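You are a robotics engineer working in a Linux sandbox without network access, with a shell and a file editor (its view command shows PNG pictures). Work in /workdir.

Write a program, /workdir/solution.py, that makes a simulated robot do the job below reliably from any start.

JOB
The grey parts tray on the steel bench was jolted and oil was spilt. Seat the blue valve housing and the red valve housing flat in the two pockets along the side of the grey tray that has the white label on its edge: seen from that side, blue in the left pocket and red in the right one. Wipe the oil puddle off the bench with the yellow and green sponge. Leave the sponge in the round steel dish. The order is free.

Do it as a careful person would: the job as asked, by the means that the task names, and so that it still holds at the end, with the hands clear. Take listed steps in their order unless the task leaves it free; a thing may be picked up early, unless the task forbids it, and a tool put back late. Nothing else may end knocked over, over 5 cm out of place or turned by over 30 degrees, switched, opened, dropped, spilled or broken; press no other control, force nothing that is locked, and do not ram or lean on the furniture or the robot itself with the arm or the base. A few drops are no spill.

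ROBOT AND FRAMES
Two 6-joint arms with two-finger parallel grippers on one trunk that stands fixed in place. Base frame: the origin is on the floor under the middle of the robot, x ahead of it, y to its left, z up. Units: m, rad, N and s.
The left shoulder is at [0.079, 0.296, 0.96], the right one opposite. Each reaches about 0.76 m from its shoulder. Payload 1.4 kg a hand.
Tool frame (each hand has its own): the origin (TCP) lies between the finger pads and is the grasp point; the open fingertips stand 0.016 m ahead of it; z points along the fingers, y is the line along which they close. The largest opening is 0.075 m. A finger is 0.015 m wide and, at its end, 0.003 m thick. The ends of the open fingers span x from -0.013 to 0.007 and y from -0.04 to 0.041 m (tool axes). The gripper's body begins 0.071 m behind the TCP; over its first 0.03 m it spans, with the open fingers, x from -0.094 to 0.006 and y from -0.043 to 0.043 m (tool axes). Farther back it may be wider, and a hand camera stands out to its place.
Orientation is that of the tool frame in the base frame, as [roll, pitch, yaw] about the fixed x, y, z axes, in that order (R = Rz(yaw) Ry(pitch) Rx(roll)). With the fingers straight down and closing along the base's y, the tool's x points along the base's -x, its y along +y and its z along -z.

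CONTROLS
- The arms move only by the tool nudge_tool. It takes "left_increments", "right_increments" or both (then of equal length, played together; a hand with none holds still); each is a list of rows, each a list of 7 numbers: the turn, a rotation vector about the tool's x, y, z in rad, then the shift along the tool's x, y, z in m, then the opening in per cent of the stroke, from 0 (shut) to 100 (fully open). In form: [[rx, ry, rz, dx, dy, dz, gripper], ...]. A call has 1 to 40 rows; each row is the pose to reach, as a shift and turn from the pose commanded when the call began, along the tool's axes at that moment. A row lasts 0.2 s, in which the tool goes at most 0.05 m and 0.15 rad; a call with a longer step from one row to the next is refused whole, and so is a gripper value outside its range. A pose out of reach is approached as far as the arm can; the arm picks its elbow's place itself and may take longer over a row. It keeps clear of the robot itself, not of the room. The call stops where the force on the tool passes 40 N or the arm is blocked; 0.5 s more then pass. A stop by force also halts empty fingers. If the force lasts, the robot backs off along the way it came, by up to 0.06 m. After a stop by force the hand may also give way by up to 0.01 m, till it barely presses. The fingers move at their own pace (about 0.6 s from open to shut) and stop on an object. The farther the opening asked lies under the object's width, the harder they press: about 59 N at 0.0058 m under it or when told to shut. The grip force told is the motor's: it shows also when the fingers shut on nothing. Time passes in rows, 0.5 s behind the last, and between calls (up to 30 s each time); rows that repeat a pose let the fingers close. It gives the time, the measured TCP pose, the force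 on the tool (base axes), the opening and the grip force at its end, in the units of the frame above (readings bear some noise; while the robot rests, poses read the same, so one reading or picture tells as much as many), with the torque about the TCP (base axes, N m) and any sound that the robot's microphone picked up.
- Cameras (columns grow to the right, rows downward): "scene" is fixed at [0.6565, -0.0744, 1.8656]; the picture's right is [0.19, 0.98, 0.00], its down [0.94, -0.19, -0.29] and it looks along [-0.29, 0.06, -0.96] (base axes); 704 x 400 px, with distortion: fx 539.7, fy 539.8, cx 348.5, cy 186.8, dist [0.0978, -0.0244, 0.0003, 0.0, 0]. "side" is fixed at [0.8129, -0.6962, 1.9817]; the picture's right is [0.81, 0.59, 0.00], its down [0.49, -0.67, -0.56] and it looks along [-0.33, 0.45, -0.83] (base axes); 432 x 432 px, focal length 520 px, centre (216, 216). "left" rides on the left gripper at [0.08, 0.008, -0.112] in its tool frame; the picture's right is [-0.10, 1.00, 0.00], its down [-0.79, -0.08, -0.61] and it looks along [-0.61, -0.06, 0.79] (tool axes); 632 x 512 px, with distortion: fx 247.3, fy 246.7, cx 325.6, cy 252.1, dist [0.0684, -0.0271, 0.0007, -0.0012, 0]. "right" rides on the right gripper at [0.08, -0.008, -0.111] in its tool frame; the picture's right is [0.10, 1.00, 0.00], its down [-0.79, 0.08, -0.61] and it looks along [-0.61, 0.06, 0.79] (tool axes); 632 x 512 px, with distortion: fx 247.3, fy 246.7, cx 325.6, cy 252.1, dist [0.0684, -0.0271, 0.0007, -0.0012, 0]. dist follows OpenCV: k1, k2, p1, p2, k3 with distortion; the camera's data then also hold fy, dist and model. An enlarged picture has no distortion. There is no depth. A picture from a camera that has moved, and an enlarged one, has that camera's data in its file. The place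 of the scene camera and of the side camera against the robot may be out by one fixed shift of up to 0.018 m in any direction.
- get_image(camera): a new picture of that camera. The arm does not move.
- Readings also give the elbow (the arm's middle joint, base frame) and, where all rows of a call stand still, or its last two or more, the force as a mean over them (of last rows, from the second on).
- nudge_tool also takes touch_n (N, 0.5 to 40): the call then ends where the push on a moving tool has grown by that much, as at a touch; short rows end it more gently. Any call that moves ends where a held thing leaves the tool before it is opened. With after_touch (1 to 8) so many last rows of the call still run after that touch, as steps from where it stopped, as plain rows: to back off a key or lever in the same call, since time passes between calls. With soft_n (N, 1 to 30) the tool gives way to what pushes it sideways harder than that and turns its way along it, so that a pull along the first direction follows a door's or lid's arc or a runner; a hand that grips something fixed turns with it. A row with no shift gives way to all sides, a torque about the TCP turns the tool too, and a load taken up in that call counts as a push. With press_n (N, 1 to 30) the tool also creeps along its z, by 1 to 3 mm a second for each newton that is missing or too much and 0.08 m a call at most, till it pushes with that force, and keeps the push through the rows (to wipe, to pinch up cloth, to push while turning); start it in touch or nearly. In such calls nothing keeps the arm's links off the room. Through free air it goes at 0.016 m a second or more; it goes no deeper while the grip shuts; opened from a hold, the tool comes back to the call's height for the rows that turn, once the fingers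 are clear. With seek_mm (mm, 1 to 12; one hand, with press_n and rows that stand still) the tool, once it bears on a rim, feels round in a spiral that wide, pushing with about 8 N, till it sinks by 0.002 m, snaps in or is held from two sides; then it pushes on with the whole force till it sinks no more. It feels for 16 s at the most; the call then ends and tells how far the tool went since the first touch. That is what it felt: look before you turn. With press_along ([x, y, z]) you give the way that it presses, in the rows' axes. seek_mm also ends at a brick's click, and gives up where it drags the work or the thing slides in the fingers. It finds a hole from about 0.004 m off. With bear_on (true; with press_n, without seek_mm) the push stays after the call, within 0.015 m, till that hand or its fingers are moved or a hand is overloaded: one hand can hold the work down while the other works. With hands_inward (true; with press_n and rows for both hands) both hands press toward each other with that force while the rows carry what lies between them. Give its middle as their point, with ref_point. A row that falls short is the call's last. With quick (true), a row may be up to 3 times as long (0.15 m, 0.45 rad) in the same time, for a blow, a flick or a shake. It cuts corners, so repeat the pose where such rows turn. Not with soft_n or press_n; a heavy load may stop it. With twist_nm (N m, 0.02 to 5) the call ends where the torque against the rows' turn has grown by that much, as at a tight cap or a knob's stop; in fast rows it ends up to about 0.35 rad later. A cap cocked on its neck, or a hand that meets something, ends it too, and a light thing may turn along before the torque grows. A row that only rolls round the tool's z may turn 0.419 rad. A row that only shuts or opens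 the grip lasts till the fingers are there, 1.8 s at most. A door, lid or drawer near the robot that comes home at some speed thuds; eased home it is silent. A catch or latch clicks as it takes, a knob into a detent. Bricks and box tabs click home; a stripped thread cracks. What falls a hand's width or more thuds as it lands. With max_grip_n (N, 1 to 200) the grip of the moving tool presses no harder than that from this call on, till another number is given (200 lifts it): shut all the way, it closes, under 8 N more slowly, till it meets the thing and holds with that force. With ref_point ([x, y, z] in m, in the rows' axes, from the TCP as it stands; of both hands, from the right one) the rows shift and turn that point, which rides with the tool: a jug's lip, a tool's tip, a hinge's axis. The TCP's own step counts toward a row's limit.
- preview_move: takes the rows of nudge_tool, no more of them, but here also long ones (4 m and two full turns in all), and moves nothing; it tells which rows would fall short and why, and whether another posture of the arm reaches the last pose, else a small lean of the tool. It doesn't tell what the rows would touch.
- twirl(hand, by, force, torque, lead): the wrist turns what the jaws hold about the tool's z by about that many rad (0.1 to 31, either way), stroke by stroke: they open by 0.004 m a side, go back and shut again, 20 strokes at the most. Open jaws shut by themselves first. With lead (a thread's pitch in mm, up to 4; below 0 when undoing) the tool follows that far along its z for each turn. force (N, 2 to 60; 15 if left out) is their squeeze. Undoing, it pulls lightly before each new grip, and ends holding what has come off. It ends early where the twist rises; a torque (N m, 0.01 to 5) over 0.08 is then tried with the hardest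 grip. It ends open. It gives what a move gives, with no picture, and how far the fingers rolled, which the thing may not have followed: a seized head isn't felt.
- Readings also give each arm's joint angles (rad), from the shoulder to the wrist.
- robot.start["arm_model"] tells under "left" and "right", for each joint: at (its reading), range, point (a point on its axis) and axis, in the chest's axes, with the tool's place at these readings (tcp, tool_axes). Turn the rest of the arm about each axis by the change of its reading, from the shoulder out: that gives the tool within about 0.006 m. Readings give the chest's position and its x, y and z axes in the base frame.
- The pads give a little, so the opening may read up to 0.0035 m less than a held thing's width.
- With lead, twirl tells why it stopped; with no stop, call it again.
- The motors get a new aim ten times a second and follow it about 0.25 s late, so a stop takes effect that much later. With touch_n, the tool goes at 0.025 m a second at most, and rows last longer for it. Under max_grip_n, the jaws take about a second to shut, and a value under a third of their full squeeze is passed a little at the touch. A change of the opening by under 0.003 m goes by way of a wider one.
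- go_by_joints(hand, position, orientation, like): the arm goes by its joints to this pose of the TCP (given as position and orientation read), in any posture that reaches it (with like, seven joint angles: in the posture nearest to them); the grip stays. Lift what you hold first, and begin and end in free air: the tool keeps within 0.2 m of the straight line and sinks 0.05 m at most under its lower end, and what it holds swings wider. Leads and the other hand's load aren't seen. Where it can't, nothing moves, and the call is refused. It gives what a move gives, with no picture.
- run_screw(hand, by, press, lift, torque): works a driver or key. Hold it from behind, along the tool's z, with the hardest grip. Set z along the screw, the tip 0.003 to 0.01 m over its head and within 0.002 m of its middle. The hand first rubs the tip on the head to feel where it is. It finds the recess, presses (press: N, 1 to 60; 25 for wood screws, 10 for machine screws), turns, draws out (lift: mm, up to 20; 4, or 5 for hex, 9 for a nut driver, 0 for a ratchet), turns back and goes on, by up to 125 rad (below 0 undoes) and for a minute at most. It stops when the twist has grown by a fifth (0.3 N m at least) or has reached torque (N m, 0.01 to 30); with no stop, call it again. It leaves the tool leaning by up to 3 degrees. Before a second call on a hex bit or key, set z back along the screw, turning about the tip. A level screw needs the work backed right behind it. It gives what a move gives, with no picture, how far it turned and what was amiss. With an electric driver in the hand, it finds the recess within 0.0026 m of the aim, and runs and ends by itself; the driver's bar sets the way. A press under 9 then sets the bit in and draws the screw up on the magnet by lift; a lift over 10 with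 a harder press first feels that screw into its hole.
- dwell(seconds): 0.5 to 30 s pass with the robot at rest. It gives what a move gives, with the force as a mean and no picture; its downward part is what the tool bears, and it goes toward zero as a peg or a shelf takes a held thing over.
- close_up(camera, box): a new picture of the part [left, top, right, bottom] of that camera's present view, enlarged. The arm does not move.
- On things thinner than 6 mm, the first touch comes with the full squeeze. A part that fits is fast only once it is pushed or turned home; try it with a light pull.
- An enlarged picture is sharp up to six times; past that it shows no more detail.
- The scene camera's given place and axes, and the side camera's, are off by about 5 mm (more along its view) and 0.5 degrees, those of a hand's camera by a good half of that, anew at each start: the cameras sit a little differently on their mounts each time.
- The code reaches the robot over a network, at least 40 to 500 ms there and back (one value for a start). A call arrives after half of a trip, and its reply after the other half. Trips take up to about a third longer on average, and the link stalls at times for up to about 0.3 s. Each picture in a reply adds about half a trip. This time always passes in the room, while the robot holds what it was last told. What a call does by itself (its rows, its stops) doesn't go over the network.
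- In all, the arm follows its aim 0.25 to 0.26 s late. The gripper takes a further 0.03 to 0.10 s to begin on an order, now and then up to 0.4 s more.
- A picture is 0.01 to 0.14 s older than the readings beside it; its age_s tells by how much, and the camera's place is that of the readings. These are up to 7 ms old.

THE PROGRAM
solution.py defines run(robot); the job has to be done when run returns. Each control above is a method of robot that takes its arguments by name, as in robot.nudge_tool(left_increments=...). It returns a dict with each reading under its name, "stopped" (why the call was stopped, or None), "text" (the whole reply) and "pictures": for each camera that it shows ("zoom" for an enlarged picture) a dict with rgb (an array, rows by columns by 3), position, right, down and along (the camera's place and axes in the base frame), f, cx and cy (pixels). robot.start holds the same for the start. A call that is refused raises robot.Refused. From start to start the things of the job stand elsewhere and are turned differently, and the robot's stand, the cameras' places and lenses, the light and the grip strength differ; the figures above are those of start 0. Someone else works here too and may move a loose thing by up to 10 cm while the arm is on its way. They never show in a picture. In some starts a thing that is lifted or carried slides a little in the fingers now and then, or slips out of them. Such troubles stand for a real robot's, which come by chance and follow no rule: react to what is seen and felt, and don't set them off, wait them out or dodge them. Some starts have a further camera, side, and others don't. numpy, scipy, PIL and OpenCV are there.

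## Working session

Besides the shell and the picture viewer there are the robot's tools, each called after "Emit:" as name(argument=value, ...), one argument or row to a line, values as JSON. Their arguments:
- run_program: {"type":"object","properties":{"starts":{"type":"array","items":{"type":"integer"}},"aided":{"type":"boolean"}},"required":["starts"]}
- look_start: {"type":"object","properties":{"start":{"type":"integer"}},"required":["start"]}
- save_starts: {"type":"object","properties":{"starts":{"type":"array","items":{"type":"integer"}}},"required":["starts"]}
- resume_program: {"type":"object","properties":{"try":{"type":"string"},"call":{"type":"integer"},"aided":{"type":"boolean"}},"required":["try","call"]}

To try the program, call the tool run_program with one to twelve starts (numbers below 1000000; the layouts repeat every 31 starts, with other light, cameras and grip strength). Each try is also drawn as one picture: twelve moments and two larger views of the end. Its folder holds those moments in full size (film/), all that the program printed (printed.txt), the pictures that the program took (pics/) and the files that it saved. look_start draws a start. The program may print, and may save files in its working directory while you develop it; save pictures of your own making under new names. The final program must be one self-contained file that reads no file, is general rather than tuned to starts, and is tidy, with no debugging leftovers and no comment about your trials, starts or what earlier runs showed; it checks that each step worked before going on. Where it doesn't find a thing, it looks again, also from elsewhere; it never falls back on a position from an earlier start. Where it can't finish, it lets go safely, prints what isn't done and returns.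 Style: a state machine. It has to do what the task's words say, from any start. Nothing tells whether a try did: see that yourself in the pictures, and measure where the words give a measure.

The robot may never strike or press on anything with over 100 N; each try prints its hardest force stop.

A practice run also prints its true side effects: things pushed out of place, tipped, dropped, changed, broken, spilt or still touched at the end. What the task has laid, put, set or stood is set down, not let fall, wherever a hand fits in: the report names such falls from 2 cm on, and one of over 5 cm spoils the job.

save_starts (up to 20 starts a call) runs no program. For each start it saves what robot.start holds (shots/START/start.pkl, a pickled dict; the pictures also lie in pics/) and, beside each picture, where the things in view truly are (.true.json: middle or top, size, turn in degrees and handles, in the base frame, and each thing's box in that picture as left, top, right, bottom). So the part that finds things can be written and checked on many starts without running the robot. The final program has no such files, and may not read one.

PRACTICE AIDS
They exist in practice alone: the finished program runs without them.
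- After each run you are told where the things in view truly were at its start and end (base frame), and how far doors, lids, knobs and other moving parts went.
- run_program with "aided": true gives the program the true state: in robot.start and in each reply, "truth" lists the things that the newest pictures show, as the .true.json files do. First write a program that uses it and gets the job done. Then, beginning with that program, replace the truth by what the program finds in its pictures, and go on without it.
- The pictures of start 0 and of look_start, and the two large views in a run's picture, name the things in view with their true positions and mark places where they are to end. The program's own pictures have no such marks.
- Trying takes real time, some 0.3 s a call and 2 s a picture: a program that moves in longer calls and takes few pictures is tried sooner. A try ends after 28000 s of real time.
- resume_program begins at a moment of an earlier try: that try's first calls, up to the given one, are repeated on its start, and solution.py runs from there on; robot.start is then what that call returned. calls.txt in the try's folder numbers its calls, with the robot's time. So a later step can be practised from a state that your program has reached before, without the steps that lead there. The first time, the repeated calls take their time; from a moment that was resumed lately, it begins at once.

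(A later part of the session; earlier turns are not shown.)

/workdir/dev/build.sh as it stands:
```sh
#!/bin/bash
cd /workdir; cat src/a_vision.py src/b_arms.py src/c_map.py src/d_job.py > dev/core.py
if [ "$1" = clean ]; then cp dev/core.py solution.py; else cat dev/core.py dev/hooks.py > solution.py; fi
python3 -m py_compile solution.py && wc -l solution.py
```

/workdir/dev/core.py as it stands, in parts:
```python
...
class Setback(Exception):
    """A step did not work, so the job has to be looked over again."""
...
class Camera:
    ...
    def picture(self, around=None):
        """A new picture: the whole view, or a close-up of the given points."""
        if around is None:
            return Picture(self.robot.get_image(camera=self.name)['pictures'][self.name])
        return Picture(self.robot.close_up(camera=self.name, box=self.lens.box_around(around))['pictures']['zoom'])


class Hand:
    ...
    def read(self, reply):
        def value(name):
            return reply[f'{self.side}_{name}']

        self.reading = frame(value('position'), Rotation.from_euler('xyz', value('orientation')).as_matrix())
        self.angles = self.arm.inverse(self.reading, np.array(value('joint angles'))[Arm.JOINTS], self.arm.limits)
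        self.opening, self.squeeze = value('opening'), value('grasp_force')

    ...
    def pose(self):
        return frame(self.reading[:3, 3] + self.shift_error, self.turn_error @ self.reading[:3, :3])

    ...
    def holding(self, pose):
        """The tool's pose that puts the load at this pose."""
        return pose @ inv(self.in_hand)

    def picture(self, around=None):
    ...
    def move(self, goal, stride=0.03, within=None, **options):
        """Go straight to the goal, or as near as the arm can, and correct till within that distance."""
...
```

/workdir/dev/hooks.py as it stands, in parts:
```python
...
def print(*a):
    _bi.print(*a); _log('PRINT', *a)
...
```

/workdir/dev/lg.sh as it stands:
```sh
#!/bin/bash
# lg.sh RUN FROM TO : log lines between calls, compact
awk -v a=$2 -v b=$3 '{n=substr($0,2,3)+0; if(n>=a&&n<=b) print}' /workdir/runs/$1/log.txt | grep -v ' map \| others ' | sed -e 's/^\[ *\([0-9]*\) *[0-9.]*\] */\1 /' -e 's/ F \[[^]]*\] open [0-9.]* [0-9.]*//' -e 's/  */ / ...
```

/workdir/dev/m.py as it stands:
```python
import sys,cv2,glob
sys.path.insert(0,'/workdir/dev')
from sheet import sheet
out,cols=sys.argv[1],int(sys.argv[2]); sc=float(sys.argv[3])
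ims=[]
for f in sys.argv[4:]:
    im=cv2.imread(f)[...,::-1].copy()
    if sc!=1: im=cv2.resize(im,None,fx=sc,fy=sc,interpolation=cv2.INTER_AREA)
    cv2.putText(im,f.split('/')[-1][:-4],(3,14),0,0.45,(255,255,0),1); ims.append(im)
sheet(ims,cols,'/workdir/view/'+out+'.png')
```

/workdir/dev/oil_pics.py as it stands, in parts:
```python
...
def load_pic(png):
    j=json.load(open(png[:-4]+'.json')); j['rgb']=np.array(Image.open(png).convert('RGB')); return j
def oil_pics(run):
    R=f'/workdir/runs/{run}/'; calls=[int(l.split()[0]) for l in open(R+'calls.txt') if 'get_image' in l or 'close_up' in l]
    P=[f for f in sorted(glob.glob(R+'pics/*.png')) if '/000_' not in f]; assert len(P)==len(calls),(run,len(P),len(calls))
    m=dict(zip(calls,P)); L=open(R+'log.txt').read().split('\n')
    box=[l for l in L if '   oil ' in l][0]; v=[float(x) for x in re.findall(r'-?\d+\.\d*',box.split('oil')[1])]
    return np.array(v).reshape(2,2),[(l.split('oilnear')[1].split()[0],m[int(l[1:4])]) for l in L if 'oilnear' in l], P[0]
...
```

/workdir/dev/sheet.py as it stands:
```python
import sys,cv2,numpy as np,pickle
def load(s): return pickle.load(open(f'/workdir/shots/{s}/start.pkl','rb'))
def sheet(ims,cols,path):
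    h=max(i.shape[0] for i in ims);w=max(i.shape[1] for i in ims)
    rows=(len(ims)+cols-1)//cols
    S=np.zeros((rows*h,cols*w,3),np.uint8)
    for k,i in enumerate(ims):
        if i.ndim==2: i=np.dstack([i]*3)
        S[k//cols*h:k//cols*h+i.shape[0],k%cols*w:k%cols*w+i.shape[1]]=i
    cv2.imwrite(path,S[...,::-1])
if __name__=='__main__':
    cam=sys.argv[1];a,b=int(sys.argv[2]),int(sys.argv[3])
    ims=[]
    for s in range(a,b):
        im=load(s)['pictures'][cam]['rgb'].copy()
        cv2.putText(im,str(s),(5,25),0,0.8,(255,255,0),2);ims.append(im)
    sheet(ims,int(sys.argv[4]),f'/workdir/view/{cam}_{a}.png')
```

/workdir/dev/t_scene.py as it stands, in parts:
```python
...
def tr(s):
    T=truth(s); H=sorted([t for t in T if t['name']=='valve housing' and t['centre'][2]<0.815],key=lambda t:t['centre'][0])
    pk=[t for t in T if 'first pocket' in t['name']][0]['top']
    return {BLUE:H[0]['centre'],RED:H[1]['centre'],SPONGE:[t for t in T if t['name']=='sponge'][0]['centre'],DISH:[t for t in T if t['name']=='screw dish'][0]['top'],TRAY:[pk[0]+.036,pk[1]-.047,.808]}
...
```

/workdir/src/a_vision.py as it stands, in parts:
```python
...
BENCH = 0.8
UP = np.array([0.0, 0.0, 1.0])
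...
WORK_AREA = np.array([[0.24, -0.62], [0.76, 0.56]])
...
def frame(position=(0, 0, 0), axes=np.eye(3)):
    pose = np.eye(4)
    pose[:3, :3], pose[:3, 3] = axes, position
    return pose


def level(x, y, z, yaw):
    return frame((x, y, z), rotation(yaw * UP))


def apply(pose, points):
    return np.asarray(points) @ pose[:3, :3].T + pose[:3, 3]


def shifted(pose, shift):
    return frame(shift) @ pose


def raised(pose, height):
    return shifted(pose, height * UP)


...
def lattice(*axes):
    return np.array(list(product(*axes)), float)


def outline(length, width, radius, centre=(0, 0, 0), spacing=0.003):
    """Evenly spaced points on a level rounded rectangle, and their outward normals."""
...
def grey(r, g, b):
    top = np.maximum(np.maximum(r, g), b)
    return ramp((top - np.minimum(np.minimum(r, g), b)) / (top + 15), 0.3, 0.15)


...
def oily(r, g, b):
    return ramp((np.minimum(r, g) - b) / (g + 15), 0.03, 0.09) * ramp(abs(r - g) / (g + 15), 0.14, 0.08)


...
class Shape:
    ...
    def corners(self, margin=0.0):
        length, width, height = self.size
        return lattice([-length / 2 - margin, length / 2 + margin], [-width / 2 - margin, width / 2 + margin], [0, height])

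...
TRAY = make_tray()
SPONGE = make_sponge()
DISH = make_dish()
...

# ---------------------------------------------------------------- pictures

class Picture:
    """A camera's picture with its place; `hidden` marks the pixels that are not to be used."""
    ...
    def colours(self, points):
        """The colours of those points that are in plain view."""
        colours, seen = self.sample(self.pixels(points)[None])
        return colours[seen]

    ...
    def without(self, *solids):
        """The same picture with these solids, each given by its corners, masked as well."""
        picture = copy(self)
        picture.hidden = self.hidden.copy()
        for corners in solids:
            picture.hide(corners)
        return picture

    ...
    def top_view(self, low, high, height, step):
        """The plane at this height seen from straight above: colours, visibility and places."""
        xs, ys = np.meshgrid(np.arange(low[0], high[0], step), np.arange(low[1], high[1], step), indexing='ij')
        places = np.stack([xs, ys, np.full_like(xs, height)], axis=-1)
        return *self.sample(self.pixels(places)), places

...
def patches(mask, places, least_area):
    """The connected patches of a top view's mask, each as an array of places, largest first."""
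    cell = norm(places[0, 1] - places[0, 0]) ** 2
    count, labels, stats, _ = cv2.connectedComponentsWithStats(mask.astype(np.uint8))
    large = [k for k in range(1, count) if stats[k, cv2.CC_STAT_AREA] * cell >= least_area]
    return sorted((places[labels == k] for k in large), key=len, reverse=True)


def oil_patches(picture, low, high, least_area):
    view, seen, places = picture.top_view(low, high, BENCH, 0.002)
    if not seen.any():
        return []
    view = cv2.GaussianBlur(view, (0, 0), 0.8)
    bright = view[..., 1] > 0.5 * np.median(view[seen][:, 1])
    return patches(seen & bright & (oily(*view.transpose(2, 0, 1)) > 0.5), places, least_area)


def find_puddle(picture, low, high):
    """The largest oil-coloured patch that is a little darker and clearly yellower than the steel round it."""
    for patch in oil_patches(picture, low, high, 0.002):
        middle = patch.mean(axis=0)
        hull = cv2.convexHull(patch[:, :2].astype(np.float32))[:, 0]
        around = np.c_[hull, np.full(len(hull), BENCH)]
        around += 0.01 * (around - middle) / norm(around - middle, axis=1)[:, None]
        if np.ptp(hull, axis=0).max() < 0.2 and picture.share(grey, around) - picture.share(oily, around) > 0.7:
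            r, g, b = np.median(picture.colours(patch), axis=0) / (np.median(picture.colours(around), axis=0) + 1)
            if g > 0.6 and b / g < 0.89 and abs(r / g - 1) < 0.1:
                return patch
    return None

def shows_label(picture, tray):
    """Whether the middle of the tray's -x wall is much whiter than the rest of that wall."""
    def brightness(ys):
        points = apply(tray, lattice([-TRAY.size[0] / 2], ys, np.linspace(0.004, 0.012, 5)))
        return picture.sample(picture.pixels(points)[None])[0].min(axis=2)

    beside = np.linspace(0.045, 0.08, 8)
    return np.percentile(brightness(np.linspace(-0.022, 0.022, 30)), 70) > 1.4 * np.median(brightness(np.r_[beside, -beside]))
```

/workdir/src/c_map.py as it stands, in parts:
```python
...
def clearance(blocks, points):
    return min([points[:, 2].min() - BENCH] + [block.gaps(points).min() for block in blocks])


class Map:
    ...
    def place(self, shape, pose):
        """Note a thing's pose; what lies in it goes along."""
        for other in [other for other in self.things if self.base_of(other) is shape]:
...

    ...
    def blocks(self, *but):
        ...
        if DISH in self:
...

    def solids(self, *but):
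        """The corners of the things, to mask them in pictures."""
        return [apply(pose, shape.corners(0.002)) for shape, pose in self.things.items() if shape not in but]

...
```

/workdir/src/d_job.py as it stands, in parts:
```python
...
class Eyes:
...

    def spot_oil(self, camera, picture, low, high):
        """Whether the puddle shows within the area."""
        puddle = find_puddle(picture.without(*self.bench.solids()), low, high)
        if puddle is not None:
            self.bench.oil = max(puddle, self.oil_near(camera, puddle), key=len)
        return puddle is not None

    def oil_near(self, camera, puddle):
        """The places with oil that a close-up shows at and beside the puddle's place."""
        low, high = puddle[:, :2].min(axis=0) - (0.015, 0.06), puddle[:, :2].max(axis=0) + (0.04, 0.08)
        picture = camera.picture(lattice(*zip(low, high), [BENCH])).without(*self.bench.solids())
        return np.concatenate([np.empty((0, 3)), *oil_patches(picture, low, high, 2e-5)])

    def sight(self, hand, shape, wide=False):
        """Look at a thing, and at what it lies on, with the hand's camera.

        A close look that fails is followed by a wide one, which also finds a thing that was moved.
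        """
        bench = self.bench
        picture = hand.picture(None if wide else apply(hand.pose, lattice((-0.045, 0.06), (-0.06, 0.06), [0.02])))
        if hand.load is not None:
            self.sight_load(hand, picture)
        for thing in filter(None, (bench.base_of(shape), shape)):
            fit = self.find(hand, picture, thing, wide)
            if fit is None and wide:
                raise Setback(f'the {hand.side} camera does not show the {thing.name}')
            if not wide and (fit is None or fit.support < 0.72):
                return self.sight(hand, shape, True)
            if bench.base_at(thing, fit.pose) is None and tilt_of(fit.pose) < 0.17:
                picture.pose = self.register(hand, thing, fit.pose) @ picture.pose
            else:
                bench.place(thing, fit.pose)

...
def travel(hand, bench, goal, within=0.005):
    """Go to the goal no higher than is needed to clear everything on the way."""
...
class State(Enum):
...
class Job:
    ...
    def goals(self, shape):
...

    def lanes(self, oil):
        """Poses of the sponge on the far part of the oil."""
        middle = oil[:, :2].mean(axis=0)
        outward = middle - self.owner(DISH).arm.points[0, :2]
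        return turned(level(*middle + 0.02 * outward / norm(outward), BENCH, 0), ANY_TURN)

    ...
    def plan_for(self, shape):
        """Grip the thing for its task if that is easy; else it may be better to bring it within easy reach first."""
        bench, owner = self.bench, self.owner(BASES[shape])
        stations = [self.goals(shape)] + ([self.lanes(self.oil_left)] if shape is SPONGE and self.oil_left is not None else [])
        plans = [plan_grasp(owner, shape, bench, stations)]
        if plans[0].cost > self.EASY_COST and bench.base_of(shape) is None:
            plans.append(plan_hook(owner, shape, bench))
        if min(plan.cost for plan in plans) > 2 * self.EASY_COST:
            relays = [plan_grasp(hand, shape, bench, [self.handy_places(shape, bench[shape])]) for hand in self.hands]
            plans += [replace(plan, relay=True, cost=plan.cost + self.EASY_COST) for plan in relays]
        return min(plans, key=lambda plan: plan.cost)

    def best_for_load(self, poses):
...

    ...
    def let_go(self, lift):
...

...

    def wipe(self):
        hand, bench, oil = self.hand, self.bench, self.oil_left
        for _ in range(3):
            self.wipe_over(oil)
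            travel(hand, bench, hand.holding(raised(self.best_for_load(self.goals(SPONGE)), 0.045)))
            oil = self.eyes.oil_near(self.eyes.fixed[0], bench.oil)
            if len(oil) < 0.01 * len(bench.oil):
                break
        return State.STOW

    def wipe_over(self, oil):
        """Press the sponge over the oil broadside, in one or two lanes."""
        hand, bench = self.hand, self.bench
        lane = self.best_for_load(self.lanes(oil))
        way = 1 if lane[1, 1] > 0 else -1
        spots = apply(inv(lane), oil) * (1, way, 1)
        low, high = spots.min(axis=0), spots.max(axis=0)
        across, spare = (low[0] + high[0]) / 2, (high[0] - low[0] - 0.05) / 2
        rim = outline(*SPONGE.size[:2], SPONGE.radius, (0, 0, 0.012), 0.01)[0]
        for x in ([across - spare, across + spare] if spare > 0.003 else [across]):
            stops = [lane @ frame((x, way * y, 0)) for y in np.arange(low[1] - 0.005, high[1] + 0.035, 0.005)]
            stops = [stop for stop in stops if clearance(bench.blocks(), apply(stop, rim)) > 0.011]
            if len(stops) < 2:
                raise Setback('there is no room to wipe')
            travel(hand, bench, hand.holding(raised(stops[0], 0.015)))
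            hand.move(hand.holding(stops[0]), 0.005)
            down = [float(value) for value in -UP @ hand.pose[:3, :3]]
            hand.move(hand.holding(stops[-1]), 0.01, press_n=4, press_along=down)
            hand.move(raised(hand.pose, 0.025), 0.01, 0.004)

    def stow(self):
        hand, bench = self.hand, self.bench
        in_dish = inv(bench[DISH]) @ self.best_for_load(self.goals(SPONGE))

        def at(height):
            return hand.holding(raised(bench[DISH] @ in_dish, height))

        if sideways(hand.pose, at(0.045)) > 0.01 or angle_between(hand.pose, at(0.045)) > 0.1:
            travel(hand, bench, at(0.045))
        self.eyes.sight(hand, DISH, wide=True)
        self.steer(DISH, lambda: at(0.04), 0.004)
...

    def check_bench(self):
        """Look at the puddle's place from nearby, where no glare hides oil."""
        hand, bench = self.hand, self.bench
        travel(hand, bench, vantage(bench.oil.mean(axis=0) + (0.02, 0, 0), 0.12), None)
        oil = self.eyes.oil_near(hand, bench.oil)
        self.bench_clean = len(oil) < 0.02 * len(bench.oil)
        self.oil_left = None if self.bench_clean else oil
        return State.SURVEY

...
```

View /workdir/view/oil2.png

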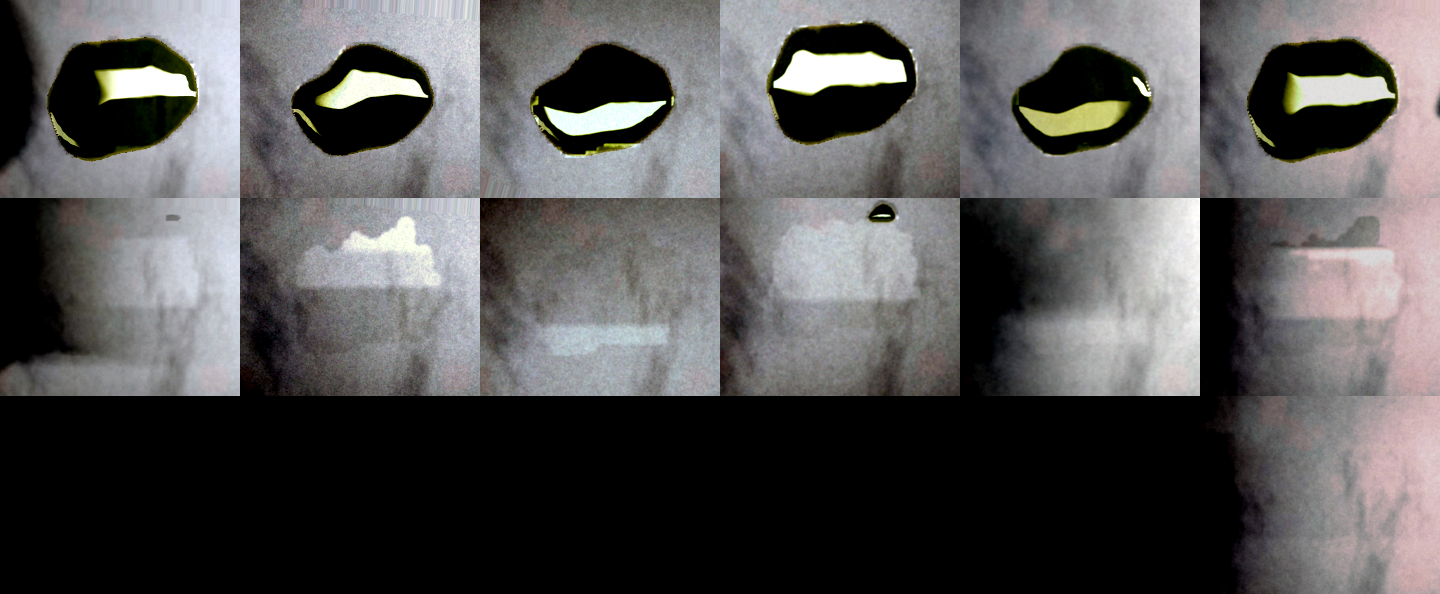

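```bash
cd /workdir; ls runs/014_start81 | grep steel; python3 dev/m.py d81 2 1 runs/014_start81/f098_60_steel_BAD.jpg runs/014_start81/f169_*steel.jpg
```

```text
f098_60_steel_BAD.jpg
f098_61_steel_BAD.jpg
f098_62_steel_BAD.jpg
f169_103_steel.jpg
f169_104_steel.jpg
f169_105_steel_BAD.jpg
f171_109_steel.jpg
f173_113_steel.jpg
```

View /workdir/view/d81.png

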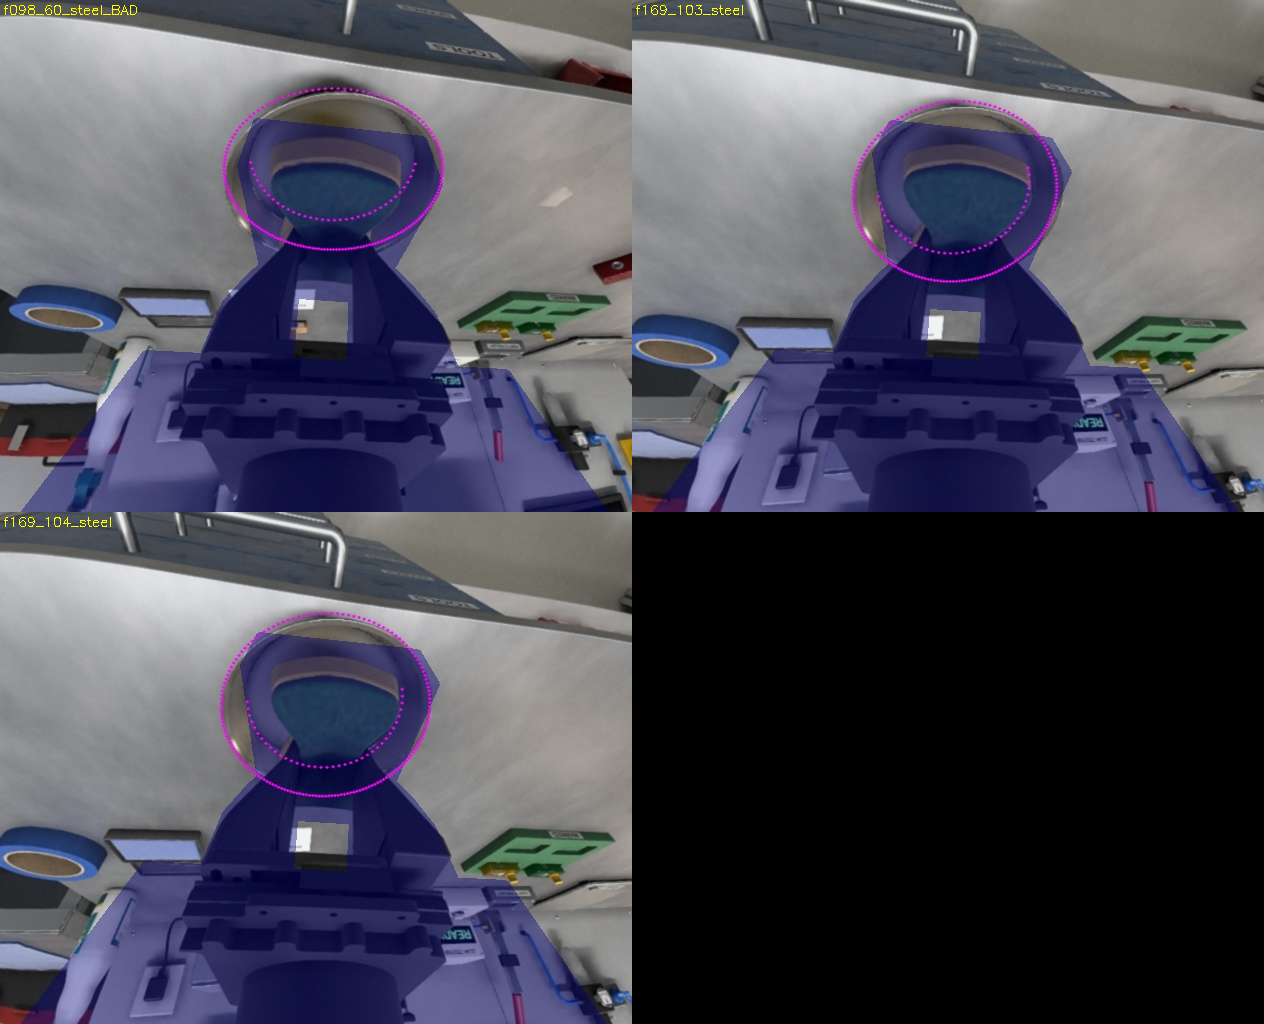

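```bash
cd /workdir; cp -r src src_v3; python3 - <<'E'
p='src/a_vision.py'; s=open(p).read()
a=s.index('def oil_patches'); b=s.index('def shows_label')
s=s[:a]+'''def oil_patches(picture, low, high, least_area):
    """The oil-coloured patches that are a little darker and clearly yellower than the steel round them."""
    view, seen, places = picture.top_view(low, high, BENCH, 0.002)
    view = cv2.GaussianBlur(view, (0, 0), 0.8)
    bright = view[..., 1] > 0.5 * np.median(view[seen][:, 1]) if seen.any() else seen
    found = []
    for patch in patches(seen & bright & (oily(*view.transpose(2, 0, 1)) > 0.5), places, least_area):
        hull = cv2.convexHull(patch[:, :2].astype(np.float32))[:, 0]
        rays = outline(1, 1, 0.5, spacing=0.1)[1]
        around = picture.colours(np.c_[hull[(hull @ rays[:, :2].T).argmax(axis=0)], np.full(len(rays), BENCH)] + 0.01 * rays)
        colour = np.median(picture.colours(patch), axis=0)
        steel = around[grey(*around.T) - oily(*around.T) > 0.5]
        if np.ptp(hull, axis=0).max() < 0.2 and len(steel) > 0.4 * len(rays) and np.mean(around[:, 1] < 0.6 * colour[1]) < 0.15:
            r, g, b = colour / (np.median(steel, axis=0) + 1)
            if g > 0.6 and b / g < 0.92 and abs(r / g - 1) < 0.1:
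                found.append(patch)
    return found


'''+s[b:]
open(p,'w').write(s)
E
dev/build.sh; cat > dev/t_oil.py <<'E'
from oil_pics import *
from sheet import load
from t_scene import tr
mode=sys.argv[1]
def d(P): return [(len(q),tuple((q.mean(0)[:2]*1000).round().astype(int).tolist())) for q in P]
if mode=='start':
  for s in range(40):
    o=[]
    for cam in ('scene','side'):
        D=load(s)['pictures']
        if cam not in D: continue
        p=Picture(D[cam]); T=tr(s)
        if cam=='scene' or 1: p=p.without(*[apply(level(*T[sh][:2],BENCH,0),sh.corners(0.02)) for sh in (TRAY,DISH)])
        o.append(d(oil_patches(p,*WORK_AREA,0.001)))
    print(s,*o)
else:
  for run in sorted(glob.glob('/workdir/runs/01[1-9]_*')):
    run=run.split('/')[-1]
    try: box,pics,_=oil_pics(run)
    except Exception as e: print(run,repr(e)[:40]); continue
    o=[]
    for kind,f in pics:
        p=Picture(load_pic(f)); o.append((kind[0],d(oil_patches(p,box[0]-0.06,box[1]+0.06,2e-5))))
    print(run,*o)
E
cd dev; python3 t_oil.py start | sed -e 's/[(),]//g' | tr '\n' ';'; echo; python3 t_oil.py runs | sed -e "s/[(),']//g"
```

```text
1697 solution.py
0 [1002 428 -103] [1220 437 -86 787 672 539];1 [1198 391 -83] [1270 388 -97];2 [] [1287 399 -175];3 [1226 408 -83] [1353 397 -75];4 [1238 384 -152] [1283 389 -152 356 499 -61];5 [1344 459 -145] [1631 458 -147 360 484 -12];6 [1182 403 -107] [1265 400 -104 276 407 114];7 [1452 389 -140] [1661 390 -127];8 [988 450 -89] [1267 447 -93];9 [1044 453 -92] [1262 441 -92];10 [] [1555 405 -182];11 [1075 379 -129] [1237 384 -149];12 [1025 457 -132] [1291 454 -145];13 [1369 452 -79] [1609 451 -94];14 [1048 462 -96] [1259 452 -113];15 [1077 402 -182] [1295 391 -182 377 380 -39];16 [1168 403 -140] [1269 402 -142];17 [1366 409 -145] [1589 392 -141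];18 [770 442 -83] [1257 436 -87];19 [] [1524 485 -153];20 [] [1612 396 -194];21 [1004 416 -184] [1271 403 -186];22 [1194 413 -96] [1244 407 -96 572 538 -42];23 [1314 431 -94] [1624 440 -72 662 433 52];24 [1455 379 -92] [1621 378 -94];25 [1170 389 -122] [1273 385 -134 257 574 509];26 [1370 444 -90] [1578 439 -92];27 [1056 382 -146] [];28 [1074 408 -129] [1247 389 -139];29 [1190 397 -189] [1197 384 -190];30 [1114 503 -145] [1429 494 -143 496 640 -65];31 [1032 441 -73] [1296 440 -87];32 [1169 397 -92] [1256 393 -99];33 [1150 404 -187] [1276 399 -198];34 [1123 392 -83] [1277 403 -89];35 [] [1225 395 -151 318 687 15];36 [1454 447 -132] [1479 449 -141];37 [1076 398 -83] [1273 391 -96];38 [1432 390 -157] [1589 384 -158];39 [865 439 -85] [1279 444 -91];
011_start0 s [1091 431 -106]
011_start12 s [1132 459 -135]
011_start15 s [1049 404 -186] s [18 364 -165 15 352 -159 8 364 -191 5 359 -191] h [99 349 -184]
011_start18 s [1166 446 -87] s [427 415 -74] s [36 398 -60] s [] h []
011_start28 s [1053 411 -133] s [] h []
011_start29 s [1157 399 -190] s [] h []
011_start3 s [1224 410 -84] s [] h []
011_start30 s [1444 502 -144]
012_start12 s [1131 459 -135]
012_start30 s [1443 502 -144]
013_start0 s [1090 431 -105] s [13 375 -74] h [14 402 -56]
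013_start12 s [1133 459 -135] s [] h []
013_start18 s [1166 446 -87] s [] h []
013_start30 s [1444 502 -144]
013_start71 s [1269 450 -113 20 527 -28] s [] h []
013_start76 s [1174 465 -94] s [] h []
014_start30 s [1444 502 -144] s [] h [375 509 -238]
014_start63 s [1072 397 -92] s [] h []
014_start64 s [1066 387 -189] s [] h []
014_start68 s [1300 404 -83] s [] h []
014_start72 s [1189 398 -176] s [27 350 -147] h [35 355 -173]
014_start73 s [1158 405 -140 34 478 -62] s [10 349 -109] h [13 351 -114]
014_start75 s [1365 458 -97] s [] h []
014_start78 s [1268 403 -144] s [] h []
014_start79 s [1621 390 -148] s [] h []
014_start81 s [1366 519 -145] s [] s [] h []
```

```bash
cd /workdir; python3 - <<'E'
p='src/a_vision.py'; s=open(p).read()
s=s.replace("b / g < 0.92 and","b / g < 0.9 and")
open(p,'w').write(s)
p='src/c_map.py'; s=open(p).read()
s=s.replace('''    def solids(self, *but):
        """The corners of the things, to mask them in pictures."""
        return [apply(pose, shape.corners(0.002)) for shape''','''    def solids(self, *but, margin=0.002):
        """The corners of the things, to mask them in pictures."""
        return [apply(pose, shape.corners(margin)) for shape''')
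open(p,'w').write(s)
p='src/d_job.py'; s=open(p).read()
a=s.index('    def spot_oil'); b=s.index('    def sight(self')
s=s[:a]+'''    def spot_oil(self, camera, picture, low, high):
        """Whether the puddle shows within the area; glare may split it, so a close-up adds the rest."""
        found = oil_patches(picture.without(*self.bench.solids()), low, high, 0.002)
        if found:
            self.bench.oil = max(found[0], self.oil_near(camera, found[0]), key=len)
        return bool(found)

    def oil_near(self, camera, puddle):
        """The places with oil that a close-up shows at and beside the puddle's place."""
        low, high = puddle[:, :2].min(axis=0) - 0.055, puddle[:, :2].max(axis=0) + 0.055
        picture = camera.picture(lattice(*zip(low, high), [BENCH])).without(*self.bench.solids(margin=0.008))
        return np.concatenate([np.empty((0, 3)), *oil_patches(picture, low, high, 2e-5)])

'''+s[b:]
a=s.index('    def wipe(self)'); b=s.index('    def check_bench')
s=s[:a]+'''    def wipe(self):
        """Wipe until the fixed camera shows no more oil."""
        hand, bench, oil = self.hand, self.bench, self.oil_left
        for _ in range(3):
            for ends in self.lanes(oil):
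                self.wipe_lane(*ends)
            travel(hand, bench, hand.holding(raised(self.best_for_load(self.goals(SPONGE)), 0.045)))
            oil = self.eyes.oil_near(self.eyes.fixed[0], bench.oil)
            if not len(oil):
                break
        return State.STOW

    def lanes(self, oil):
        """The sponge's poses at both ends of each of the overlapping lanes that cover the oil."""
        origin = self.best_for_load(self.on_oil(oil))
        spots = apply(inv(origin), oil)
        low, high = spots.min(axis=0), spots.max(axis=0)
        spare = max(0, high[0] - low[0] - 0.05)
        rim = outline(*SPONGE.size[:2], SPONGE.radius, (0, 0, 0.012), 0.01)[0]
        lanes = []
        for x in (low[0] + high[0] + np.linspace(spare, -spare, 1 + int(np.ceil(spare / 0.05)))) / 2:
            stops = [origin @ frame((x, y, 0)) for y in np.arange(low[1] - 0.02, high[1] + 0.025, 0.005)]
            stops = [stop for stop in stops if clearance(self.bench.blocks(), apply(stop, rim)) > 0.011]
            if len(stops) > 1:
                lanes.append((stops[0], stops[-1]))
        if not lanes:
            raise Setback('there is no room to wipe')
        return lanes

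    def wipe_lane(self, first, last):
        """Press the sponge to and fro twice, as one stroke leaves a film."""
        hand = self.hand
        travel(hand, self.bench, hand.holding(raised(first, 0.015)))
        hand.move(hand.holding(first), 0.005)
        for end in (last, first) * 2:
            goal = hand.holding(end)
            down = [float(value) for value in -UP @ hand.pose[:3, :3]]
            hand.move(raised(goal, hand.pose[2, 3] - goal[2, 3]), 0.01, press_n=4, press_along=down)
        hand.move(hand.holding(raised(first, 0.02)), 0.01, 0.004)

    def stow(self):
        """Look at the dish from beside it, where the sponge does not hide it, and set the sponge in."""
        hand, bench = self.hand, self.bench
        in_dish = inv(bench[DISH]) @ self.best_for_load(self.goals(SPONGE))

        def at(height):
            return hand.holding(raised(bench[DISH] @ in_dish, height))

        aside = at(0)[:3, 1] * (1, 1, 0)
        travel(hand, bench, shifted(at(0.05), -0.085 * aside * np.sign(aside @ at(0)[:3, 3])))
        self.eyes.sight(hand, DISH, wide=True)
        travel(hand, bench, at(0.04), 0.003)
        hand.move(at(0.006), 0.008, 0.003)
        hand.move(at(0), 0.004)
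        self.let_go(0.06)
        return State.SURVEY if self.oil_left is None else State.CHECK_BENCH

'''+s[b:]
s=s.replace("self.bench_clean = len(oil) < 0.02 * len(bench.oil)","self.bench_clean = len(oil) < 0.01 * len(bench.oil)")
s=s.replace('''    def lanes(self, oil):
        """Poses of the sponge on the far part''','''    def on_oil(self, oil):
        """Poses of the sponge on the far part''')
s=s.replace("[self.lanes(self.oil_left)]","[self.on_oil(self.oil_left)]")
open(p,'w').write(s)
E
dev/build.sh; cd dev;  python3 t_oil.py runs | sed -e "s/[(),']//g" | grep 'start15\|013_start0\|start7[23]\|011_start18'
```

```text
1708 solution.py
011_start15 s [1049 404 -186] s [18 364 -165 15 352 -159 8 364 -191 5 359 -191] h [99 349 -184]
011_start18 s [1166 446 -87] s [427 415 -74] s [36 398 -60] s [] h []
013_start0 s [1090 431 -105] s [13 375 -74] h [14 402 -56]
014_start72 s [1189 398 -176] s [27 350 -147] h [35 355 -173]
014_start73 s [1158 405 -140 34 478 -62] s [10 349 -109] h [13 351 -114]
```

Emit:
run_program(
  starts=[72,81,82,83],
)

```text
start 72: the program ran to its end; ended at 164 s after 116 calls; force stops 0; side effects: none; picture: runs/015_start72/film.png
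truly, at the start (base frame, m): valve housing middle [0.36, 0.062, 0.811], turned -15.0 degrees; grey tray first pocket top [0.424, 0.277, 0.808], turned -90.0 degrees; valve housing middle [0.509, 0.08, 0.811], turned 1.0 degrees; grey tray second pocket top [0.424, 0.183, 0.808], turned -90.0 degrees; sponge middle [0.38, -0.012, 0.816]; screw dish top [0.482, -0.359, 0.814], turned 58.0 degrees; part tray middle [0.46, 0.23, 0.808], turned -90.0 degrees; valve housing middle [0.496, 0.183, 0.819], turned -90.0 degrees; valve housing middle [0.496, 0.277, 0.819], turned -90.0 degrees; steel parts dish middle [0.482, -0.359, 0.821], turned 58.0 degrees; code reader middle [0.674, -0.249, 0.883], turned -160.0 degrees; part tray middle [0.662, 0.05, 0.808], turned -92.0 degrees; dust plug middle [0.698, 0.109, 0.835], turned -92.0 degrees
truly, at the end (base frame, m): valve housing middle [0.423, 0.278, 0.819], turned -90.0 degrees; grey tray first pocket top [0.424, 0.277, 0.808], turned -90.0 degrees; valve housing middle [0.425, 0.184, 0.819], turned -90.0 degrees; grey tray second pocket top [0.424, 0.183, 0.808], turned -90.0 degrees; sponge middle [0.482, -0.357, 0.83]; screw dish top [0.482, -0.359, 0.814], turned 58.0 degrees; steel parts dish middle [0.482, -0.359, 0.821], turned 58.0 degrees; valve housing middle [0.496, 0.277, 0.819], turned -90.0 degrees; part tray middle [0.46, 0.23, 0.808], turned -90.0 degrees; valve housing middle [0.496, 0.183, 0.819], turned -90.0 degrees; tools drawer middle [0.483, -0.449, 0.647], slid to 0.0 (shut 0.0, open 0.4); cell lamp switch middle [0.645, 0.432, 0.867], turned to 90.0 degrees (shut 0.0, open 90.0); start button middle [0.645, 0.482, 0.862], slid to -0.0 (shut 0.0, open 0.004); reset button middle [0.645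, 0.528, 0.862], slid to -0.0 (shut 0.0, open 0.004)
truly, parts that move: start button slides from 0 (shut) to 4 (open) mm: -0 at the start, -0 to -0 on the way, -0 at the end; cell lamp switch turns from 0 (shut) to 90 (open) degrees: 90 at the start, 90 to 90 on the way, 90 at the end; reset button slides from 0 (shut) to 4 (open) mm: -0 at the start, -0 to -0 on the way, -0 at the end; tools drawer slides from 0 (shut) to 400 (open) mm: 0 at the start, 0 to 0 on the way, 0 at the end; shuttle switch turns from 0 (shut) to 90 (open) degrees: 0 at the start, 0 to 0 on the way, 0 at the end; spares drawer slides from 0 (shut) to 400 (open) mm: 0 at the start, 0 to 0 on the way, 0 at the end; ultrasonic bath timer knob turns from 0 (shut) to 270 (open) degrees: 0 at the start, 0 to 0 on the way, 0 at the end; ultrasonic bath power button slides from 0 (shut) to 2 (open) mm: -0 at the start, -0 to -0 on the way, -0 at the end
The job is done.
calls 116 clock 163.8 cpu 16

start 81: the program ran to its end; ended at 177 s after 117 calls; force stops 0; side effects: none; picture: runs/015_start81/film.png
truly, at the start (base frame, m): valve housing middle [0.475, 0.08, 0.811], turned -49.0 degrees; grey tray first pocket top [0.524, 0.327, 0.808], turned -90.0 degrees; valve housing middle [0.59, 0.094, 0.811], turned -38.0 degrees; grey tray second pocket top [0.524, 0.233, 0.808], turned -90.0 degrees; sponge middle [0.469, -0.012, 0.816]; screw dish top [0.487, -0.319, 0.814], turned 89.0 degrees; part tray middle [0.56, 0.28, 0.808], turned -90.0 degrees; valve housing middle [0.596, 0.233, 0.819], turned -90.0 degrees; steel parts dish middle [0.487, -0.319, 0.821], turned 89.0 degrees; valve housing middle [0.596, 0.327, 0.819], turned -90.0 degrees
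truly, at the end (base frame, m): valve housing middle [0.524, 0.326, 0.819], turned -90.0 degrees; grey tray first pocket top [0.524, 0.327, 0.808], turned -90.0 degrees; valve housing middle [0.524, 0.232, 0.819], turned -90.0 degrees; grey tray second pocket top [0.524, 0.233, 0.808], turned -90.0 degrees; sponge middle [0.486, -0.315, 0.83]; screw dish top [0.487, -0.319, 0.814], turned 89.0 degrees; steel parts dish middle [0.487, -0.319, 0.821], turned 89.0 degrees
truly, parts that move: cell lamp switch turns from 0 (shut) to 90 (open) degrees: 90 at the start, 90 to 90 on the way, 90 at the end; start button slides from 0 (shut) to 4 (open) mm: -0 at the start, -0 to -0 on the way, -0 at the end; reset button slides from 0 (shut) to 4 (open) mm: -0 at the start, -0 to -0 on the way, -0 at the end; tools drawer slides from 0 (shut) to 400 (open) mm: 0 at the start, 0 to 0 on the way, 0 at the end; spares drawer slides from 0 (shut) to 400 (open) mm: 0 at the start, 0 to 0 on the way, 0 at the end
The job is done.
calls 117 clock 177.0 cpu 24

start 82: the program ran to its end; ended at 166 s after 113 calls; force stops 0; side effects: none; picture: runs/015_start82/film.png
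truly, at the start (base frame, m): valve housing middle [0.341, 0.027, 0.811], turned 142.0 degrees; grey tray first pocket top [0.424, 0.277, 0.808], turned -90.0 degrees; valve housing middle [0.519, 0.068, 0.811], turned 3.0 degrees; grey tray second pocket top [0.424, 0.183, 0.808], turned -90.0 degrees; sponge middle [0.499, -0.061, 0.816]; screw dish top [0.392, -0.374, 0.814], turned -47.0 degrees; part tray middle [0.46, 0.23, 0.808], turned -90.0 degrees; valve housing middle [0.496, 0.183, 0.819], turned -90.0 degrees; valve housing middle [0.496, 0.277, 0.819], turned -90.0 degrees; steel parts dish middle [0.392, -0.374, 0.821], turned -47.0 degrees; part tray middle [0.662, 0.05, 0.808], turned -92.0 degrees; dust plug middle [0.698, 0.109, 0.835], turned -92.0 degrees; valve housing middle [0.7, 0.096, 0.819], turned -92.0 degrees; dust plug middle [0.695, 0.015, 0.835], turned -92.0 degrees
truly, at the end (base frame, m): valve housing middle [0.424, 0.277, 0.819], turned -90.0 degrees; grey tray first pocket top [0.424, 0.277, 0.808], turned -90.0 degrees; valve housing middle [0.424, 0.184, 0.819], turned -90.0 degrees; grey tray second pocket top [0.424, 0.183, 0.808], turned -90.0 degrees; sponge middle [0.4, -0.371, 0.83]; screw dish top [0.392, -0.374, 0.814], turned -47.0 degrees; steel parts dish middle [0.392, -0.374, 0.821], turned -47.0 degrees; valve housing middle [0.496, 0.277, 0.819], turned -90.0 degrees; part tray middle [0.46, 0.23, 0.808], turned -90.0 degrees; tools drawer middle [0.483, -0.449, 0.647], slid to 0.0 (shut 0.0, open 0.4); valve housing middle [0.496, 0.183, 0.819], turned -90.0 degrees; route card middle [0.64, -0.42, 0.801], turned -87.0 degrees
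truly, parts that move: start button slides from 0 (shut) to 4 (open) mm: -0 at the start, -0 to -0 on the way, -0 at the end; cell lamp switch turns from 0 (shut) to 90 (open) degrees: 90 at the start, 90 to 90 on the way, 90 at the end; reset button slides from 0 (shut) to 4 (open) mm: -0 at the start, -0 to -0 on the way, -0 at the end; tools drawer slides from 0 (shut) to 400 (open) mm: 0 at the start, 0 to 0 on the way, 0 at the end; shuttle switch turns from 0 (shut) to 90 (open) degrees: 0 at the start, 0 to 0 on the way, 0 at the end; spares drawer slides from 0 (shut) to 400 (open) mm: 0 at the start, 0 to 0 on the way, 0 at the end
The job is done.
calls 113 clock 165.4 cpu 17

start 83: the program ran to its end; ended at 178 s after 103 calls; force stops 0; side effects: none; picture: runs/015_start83/film.png
truly, at the start (base frame, m): valve housing middle [0.431, 0.079, 0.811], turned -104.0 degrees; grey tray first pocket top [0.424, 0.277, 0.808], turned -90.0 degrees; valve housing middle [0.515, 0.043, 0.811], turned 129.0 degrees; grey tray second pocket top [0.424, 0.183, 0.808], turned -90.0 degrees; sponge middle [0.572, -0.137, 0.816]; screw dish top [0.438, -0.438, 0.814], turned -129.0 degrees; valve housing middle [0.496, 0.277, 0.819], turned -90.0 degrees; part tray middle [0.46, 0.23, 0.808], turned -90.0 degrees; steel parts dish middle [0.438, -0.438, 0.821], turned -129.0 degrees; valve housing middle [0.496, 0.183, 0.819], turned -90.0 degrees; cell lamp switch middle [0.645, 0.432, 0.867], turned to 90.0 degrees (shut 0.0, open 90.0); start button middle [0.645, 0.482, 0.862], slid to -0.0 (shut 0.0, open 0.004); code reader middle [0.674, -0.249, 0.883], turned -160.0 degrees; reset button middle [0.645, 0.528, 0.862], slid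 to -0.0 (shut 0.0, open 0.004); shuttle switch middle [0.645, 0.582, 0.867], turned to 0.0 degrees (shut 0.0, open 90.0)
truly, at the end (base frame, m): valve housing middle [0.424, 0.278, 0.819], turned -90.0 degrees; grey tray first pocket top [0.424, 0.277, 0.808], turned -90.0 degrees; valve housing middle [0.424, 0.184, 0.819], turned 90.0 degrees; grey tray second pocket top [0.424, 0.183, 0.808], turned -90.0 degrees; sponge middle [0.436, -0.43, 0.83]; screw dish top [0.438, -0.438, 0.814], turned -129.0 degrees; steel parts dish middle [0.438, -0.438, 0.821], turned -129.0 degrees; valve housing middle [0.496, 0.277, 0.819], turned -90.0 degrees; part tray middle [0.46, 0.23, 0.808], turned -90.0 degrees; valve housing middle [0.496, 0.183, 0.819], turned -90.0 degrees; tools drawer middle [0.483, -0.449, 0.647], slid to 0.0 (shut 0.0, open 0.4); start button middle [0.645, 0.482, 0.862], slid to -0.0 (shut 0.0, open 0.004); cell lamp switch middle [0.645, 0.432, 0.867], turned to 90.0 degrees (shut 0.0, open 90.0)
truly, parts that move: cell lamp switch turns from 0 (shut) to 90 (open) degrees: 90 at the start, 90 to 90 on the way, 90 at the end; start button slides from 0 (shut) to 4 (open) mm: -0 at the start, -0 to -0 on the way, -0 at the end; reset button slides from 0 (shut) to 4 (open) mm: -0 at the start, -0 to -0 on the way, -0 at the end; shuttle switch turns from 0 (shut) to 90 (open) degrees: 0 at the start, 0 to 0 on the way, 0 at the end; tools drawer slides from 0 (shut) to 400 (open) mm: 0 at the start, 0 to 0 on the way, 0 at the end; ultrasonic bath timer knob turns from 0 (shut) to 270 (open) degrees: 0 at the start, 0 to 0 on the way, 0 at the end
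The job is done.
calls 103 clock 177.2 cpu 21
```

```bash
cd /workdir; cat > dev/oil_view.py <<'E'
# before / after (scene, enhanced) / after (hand) for each run
from oil_pics import *
cols=[]
for run in sys.argv[1:]:
    box,pics,_=oil_pics(run); c=box.mean(0); ims=[]; S=[f for k,f in pics if k=='scene']; H=[f for k,f in pics if k!='scene']
    for f,g in ((S[0],1),(S[-1],5),((H or S)[-1],2)):
        p=Picture(load_pic(f)); v,seen,_=p.top_view(c-(0.085,0.11),c+(0.085,0.11),BENCH,0.001); m=np.median(v[seen],axis=0)
        im=np.clip(150+(v-m)*g,0,255).astype(np.uint8); im[~seen]=0; ims.append(im[:168,:218])
    col=np.vstack(ims).copy(); cv2.putText(col,run.split('start')[1]+f' x{len(S)-1}',(3,16),0,.55,(255,0,0),2); cols.append(col)
while len(cols)>6 and len(cols)%6: cols.append(0*cols[0])
cv2.imwrite('/workdir/view/oil2.png',np.vstack([np.hstack(cols[i:i+6]) for i in range(0,len(cols),6)])[...,::-1])
E
cd dev; python3 oil_view.py 015_start{72,81,82,83}; cd ..; grep -h 'fit steel dish 0.0[45]\|fit steel dish 0.13' runs/015*/log.txt | cut -c1-110; dev/lg.sh 015_start82 78 108 125 | cut -c1-100
```

```text
[106  149.5]    fit steel dish 0.04 OK  s0.69 c1.00 v0.71 (488.7,-358.2,789.3) yaw0.0 tilt2.3
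[106  149.5]    fit steel dish 0.05 OK  s0.70 c1.00 v0.71 (488.3,-358.4,788.9) yaw0.6 tilt2.6
[106  149.5]    fit steel dish 0.13 OK  s0.89 c1.00 v0.68 (485.8,-351.0,797.2) yaw1.9 tilt1.7
[107  161.6]    fit steel dish 0.04 OK  s0.86 c1.00 v0.64 (514.5,-310.2,797.9) yaw5.6 tilt4.8
[107  161.6]    fit steel dish 0.05 OK  s0.82 c1.00 v0.64 (513.5,-310.6,796.8) yaw5.7 tilt5.4
[103  151.0]    fit steel dish 0.04 OK  s0.63 c1.00 v0.71 (382.1,-388.8,794.8) yaw-0.5 tilt5.7
[103  151.0]    fit steel dish 0.05 OK  s0.68 c1.00 v0.72 (384.8,-391.8,792.9) yaw-1.0 tilt4.5
[103  151.0]    fit steel dish 0.13 BAD s0.57 c1.00 v0.71 (381.1,-386.5,798.0) yaw-2.8 tilt3.0
[ 93  161.0]    fit steel dish 0.04 OK  s0.79 c1.00 v0.67 (452.7,-446.5,796.3) yaw-0.4 tilt4.6
[ 93  161.0]    fit steel dish 0.05 OK  s0.82 c1.00 v0.65 (446.5,-437.5,803.8) yaw-0.8 tilt3.4
78 move right 4 (397.4,-255.4,826.0) yaw-180.0 tilt16.0 miss [-0.6 0.6 -0.1] 0.1 
79 move right 14 (412.1,-126.1,819.3) yaw179.8 tilt18.7 miss [ 14.1 -10.1 -6.7] 3.2 {'press_n': 4, '
80 move right 14 (418.9,-209.9,817.8) yaw179.3 tilt23.3 miss [20.9 46.1 -1.5] 11.4 {'press_n': 4, 'p
81 move right 10 (414.0,-174.6,817.3) yaw179.6 tilt22.9 miss [ 16. -58.6 -0.5] 14.5 {'press_n': 4, '
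82 move right 9 (408.6,-201.7,816.8) yaw-179.9 tilt22.0 miss [10.6 54.3 -0.5] 13.2 {'press_n': 4, 'p
83 move right 7 (363.4,-276.9,822.8) yaw-179.9 tilt8.9 miss [-34.6 -20.9 -23.3] 11.0 
84 move right 5 (389.5,-261.2,840.0) yaw-179.6 tilt13.8 miss [-8.5 -5.2 -6.1] 2.7 
85 move right 2 (394.0,-258.5,842.1) yaw180.0 tilt14.9 miss [-4. -2.5 -4. ] 1.4 
86 move right 1 (398.0,-257.7,846.0) yaw-179.9 tilt16.0 miss [-0. -1.7 -0.1] 0.4 
87 move right 3 (396.6,-258.0,880.2) yaw-179.9 tilt15.7 miss [-1.4 -0.3 -0.9] 0.3 
88 move right 2 (364.5,-255.4,880.7) yaw179.9 tilt15.8 miss [-1.5 0.6 -0.4] 0.2 
89 move right 4 (365.3,-256.3,839.6) yaw-179.7 tilt15.8 miss [-0.7 -0.3 -1.5] 0.3 
90 move right 3 (366.2,-256.2,825.8) yaw-179.9 tilt15.7 miss [ 0.2 -0.2 -0.3] 0.3 
91 move right 15 (379.5,-124.3,817.9) yaw-180.0 tilt18.6 miss [13.5 -8.3 -7.9] 3.2 {'press_n': 4, 'p
92 move right 14 (388.7,-207.3,818.3) yaw178.9 tilt24.1 miss [22.7 48.7 0.4] 12.8 {'press_n': 4, 'pr
93 move right 10 (384.3,-175.1,817.4) yaw179.8 tilt24.4 miss [ 18.3 -59.1 -0.9] 16.0 {'press_n': 4, 
94 move right 9 (378.2,-203.6,817.1) yaw179.7 tilt22.3 miss [12.2 52.4 -0.3] 13.2 {'press_n': 4, 'pr
95 move right 7 (327.5,-278.9,824.5) yaw-179.5 tilt8.2 miss [-38.5 -22.9 -21.6] 12.3 
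96 move right 5 (358.6,-259.4,840.7) yaw-179.8 tilt14.1 miss [-7.4 -3.4 -5.4] 2.2 
97 move right 1 (361.9,-258.5,843.2) yaw180.0 tilt14.9 miss [-4.1 -2.5 -2.9] 1.3 
98 move right 1 (364.4,-257.0,844.7) yaw-179.9 tilt15.7 miss [-1.6 -1. -1.4] 0.4 
99 move right 3 (363.5,-257.6,883.6) yaw-179.9 tilt15.7 miss [-0.9 -0.6 -1.1] 0.1 
100 move right 6 (373.9,-376.2,883.2) yaw-179.9 tilt15.6 miss [-1. -0.3 -1.9] 0.5 
101 oilnear scene 1657 0
101 STATE STOW sponge
102 move right 5 (374.5,-290.7,890.9) yaw-179.9 tilt16.2 miss [-0.4 0.2 0.8] 0.3 
103 load s0.32 c1.00 (378.6,-290.7,864.8) yaw0.1 tilt0.2 inhand [ 3.3 0. 26.2] dturn [ 0. -0. 0.]
103 fit steel dish 0.04 OK s0.63 c1.00 v0.71 (382.1,-388.8,794.8) yaw-0.5 tilt5.7
103 fit steel dish 0.05 OK s0.68 c1.00 v0.72 (384.8,-391.8,792.9) yaw-1.0 tilt4.5
103 fit steel dish 0.13 BAD s0.57 c1.00 v0.71 (381.1,-386.5,798.0) yaw-2.8 tilt3.0
103 err right [-18.8 -1.3 6.7] [ 3.5 5.4 -0. ]
104 move right 5 (373.7,-374.6,883.3) yaw-179.6 tilt15.6 miss [-1.2 1.3 -1.8] 0.6 
105 move right 1 (375.1,-375.4,880.7) yaw179.7 tilt15.9 miss [0.2 0.5 0.6] 0.3 
106 move right 5 (376.9,-375.7,849.2) yaw-179.9 tilt16.5 miss [2. 0.2 3.1] 0.5 
107 move right 3 (377.3,-376.3,846.4) yaw179.7 tilt16.7 miss [ 2.4 -0.4 6.3] 0.7 
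108 grip (0.075,) 0.0749 0.0 (376.3,-376.2,842.9) yaw179.8 tilt16.2 
```

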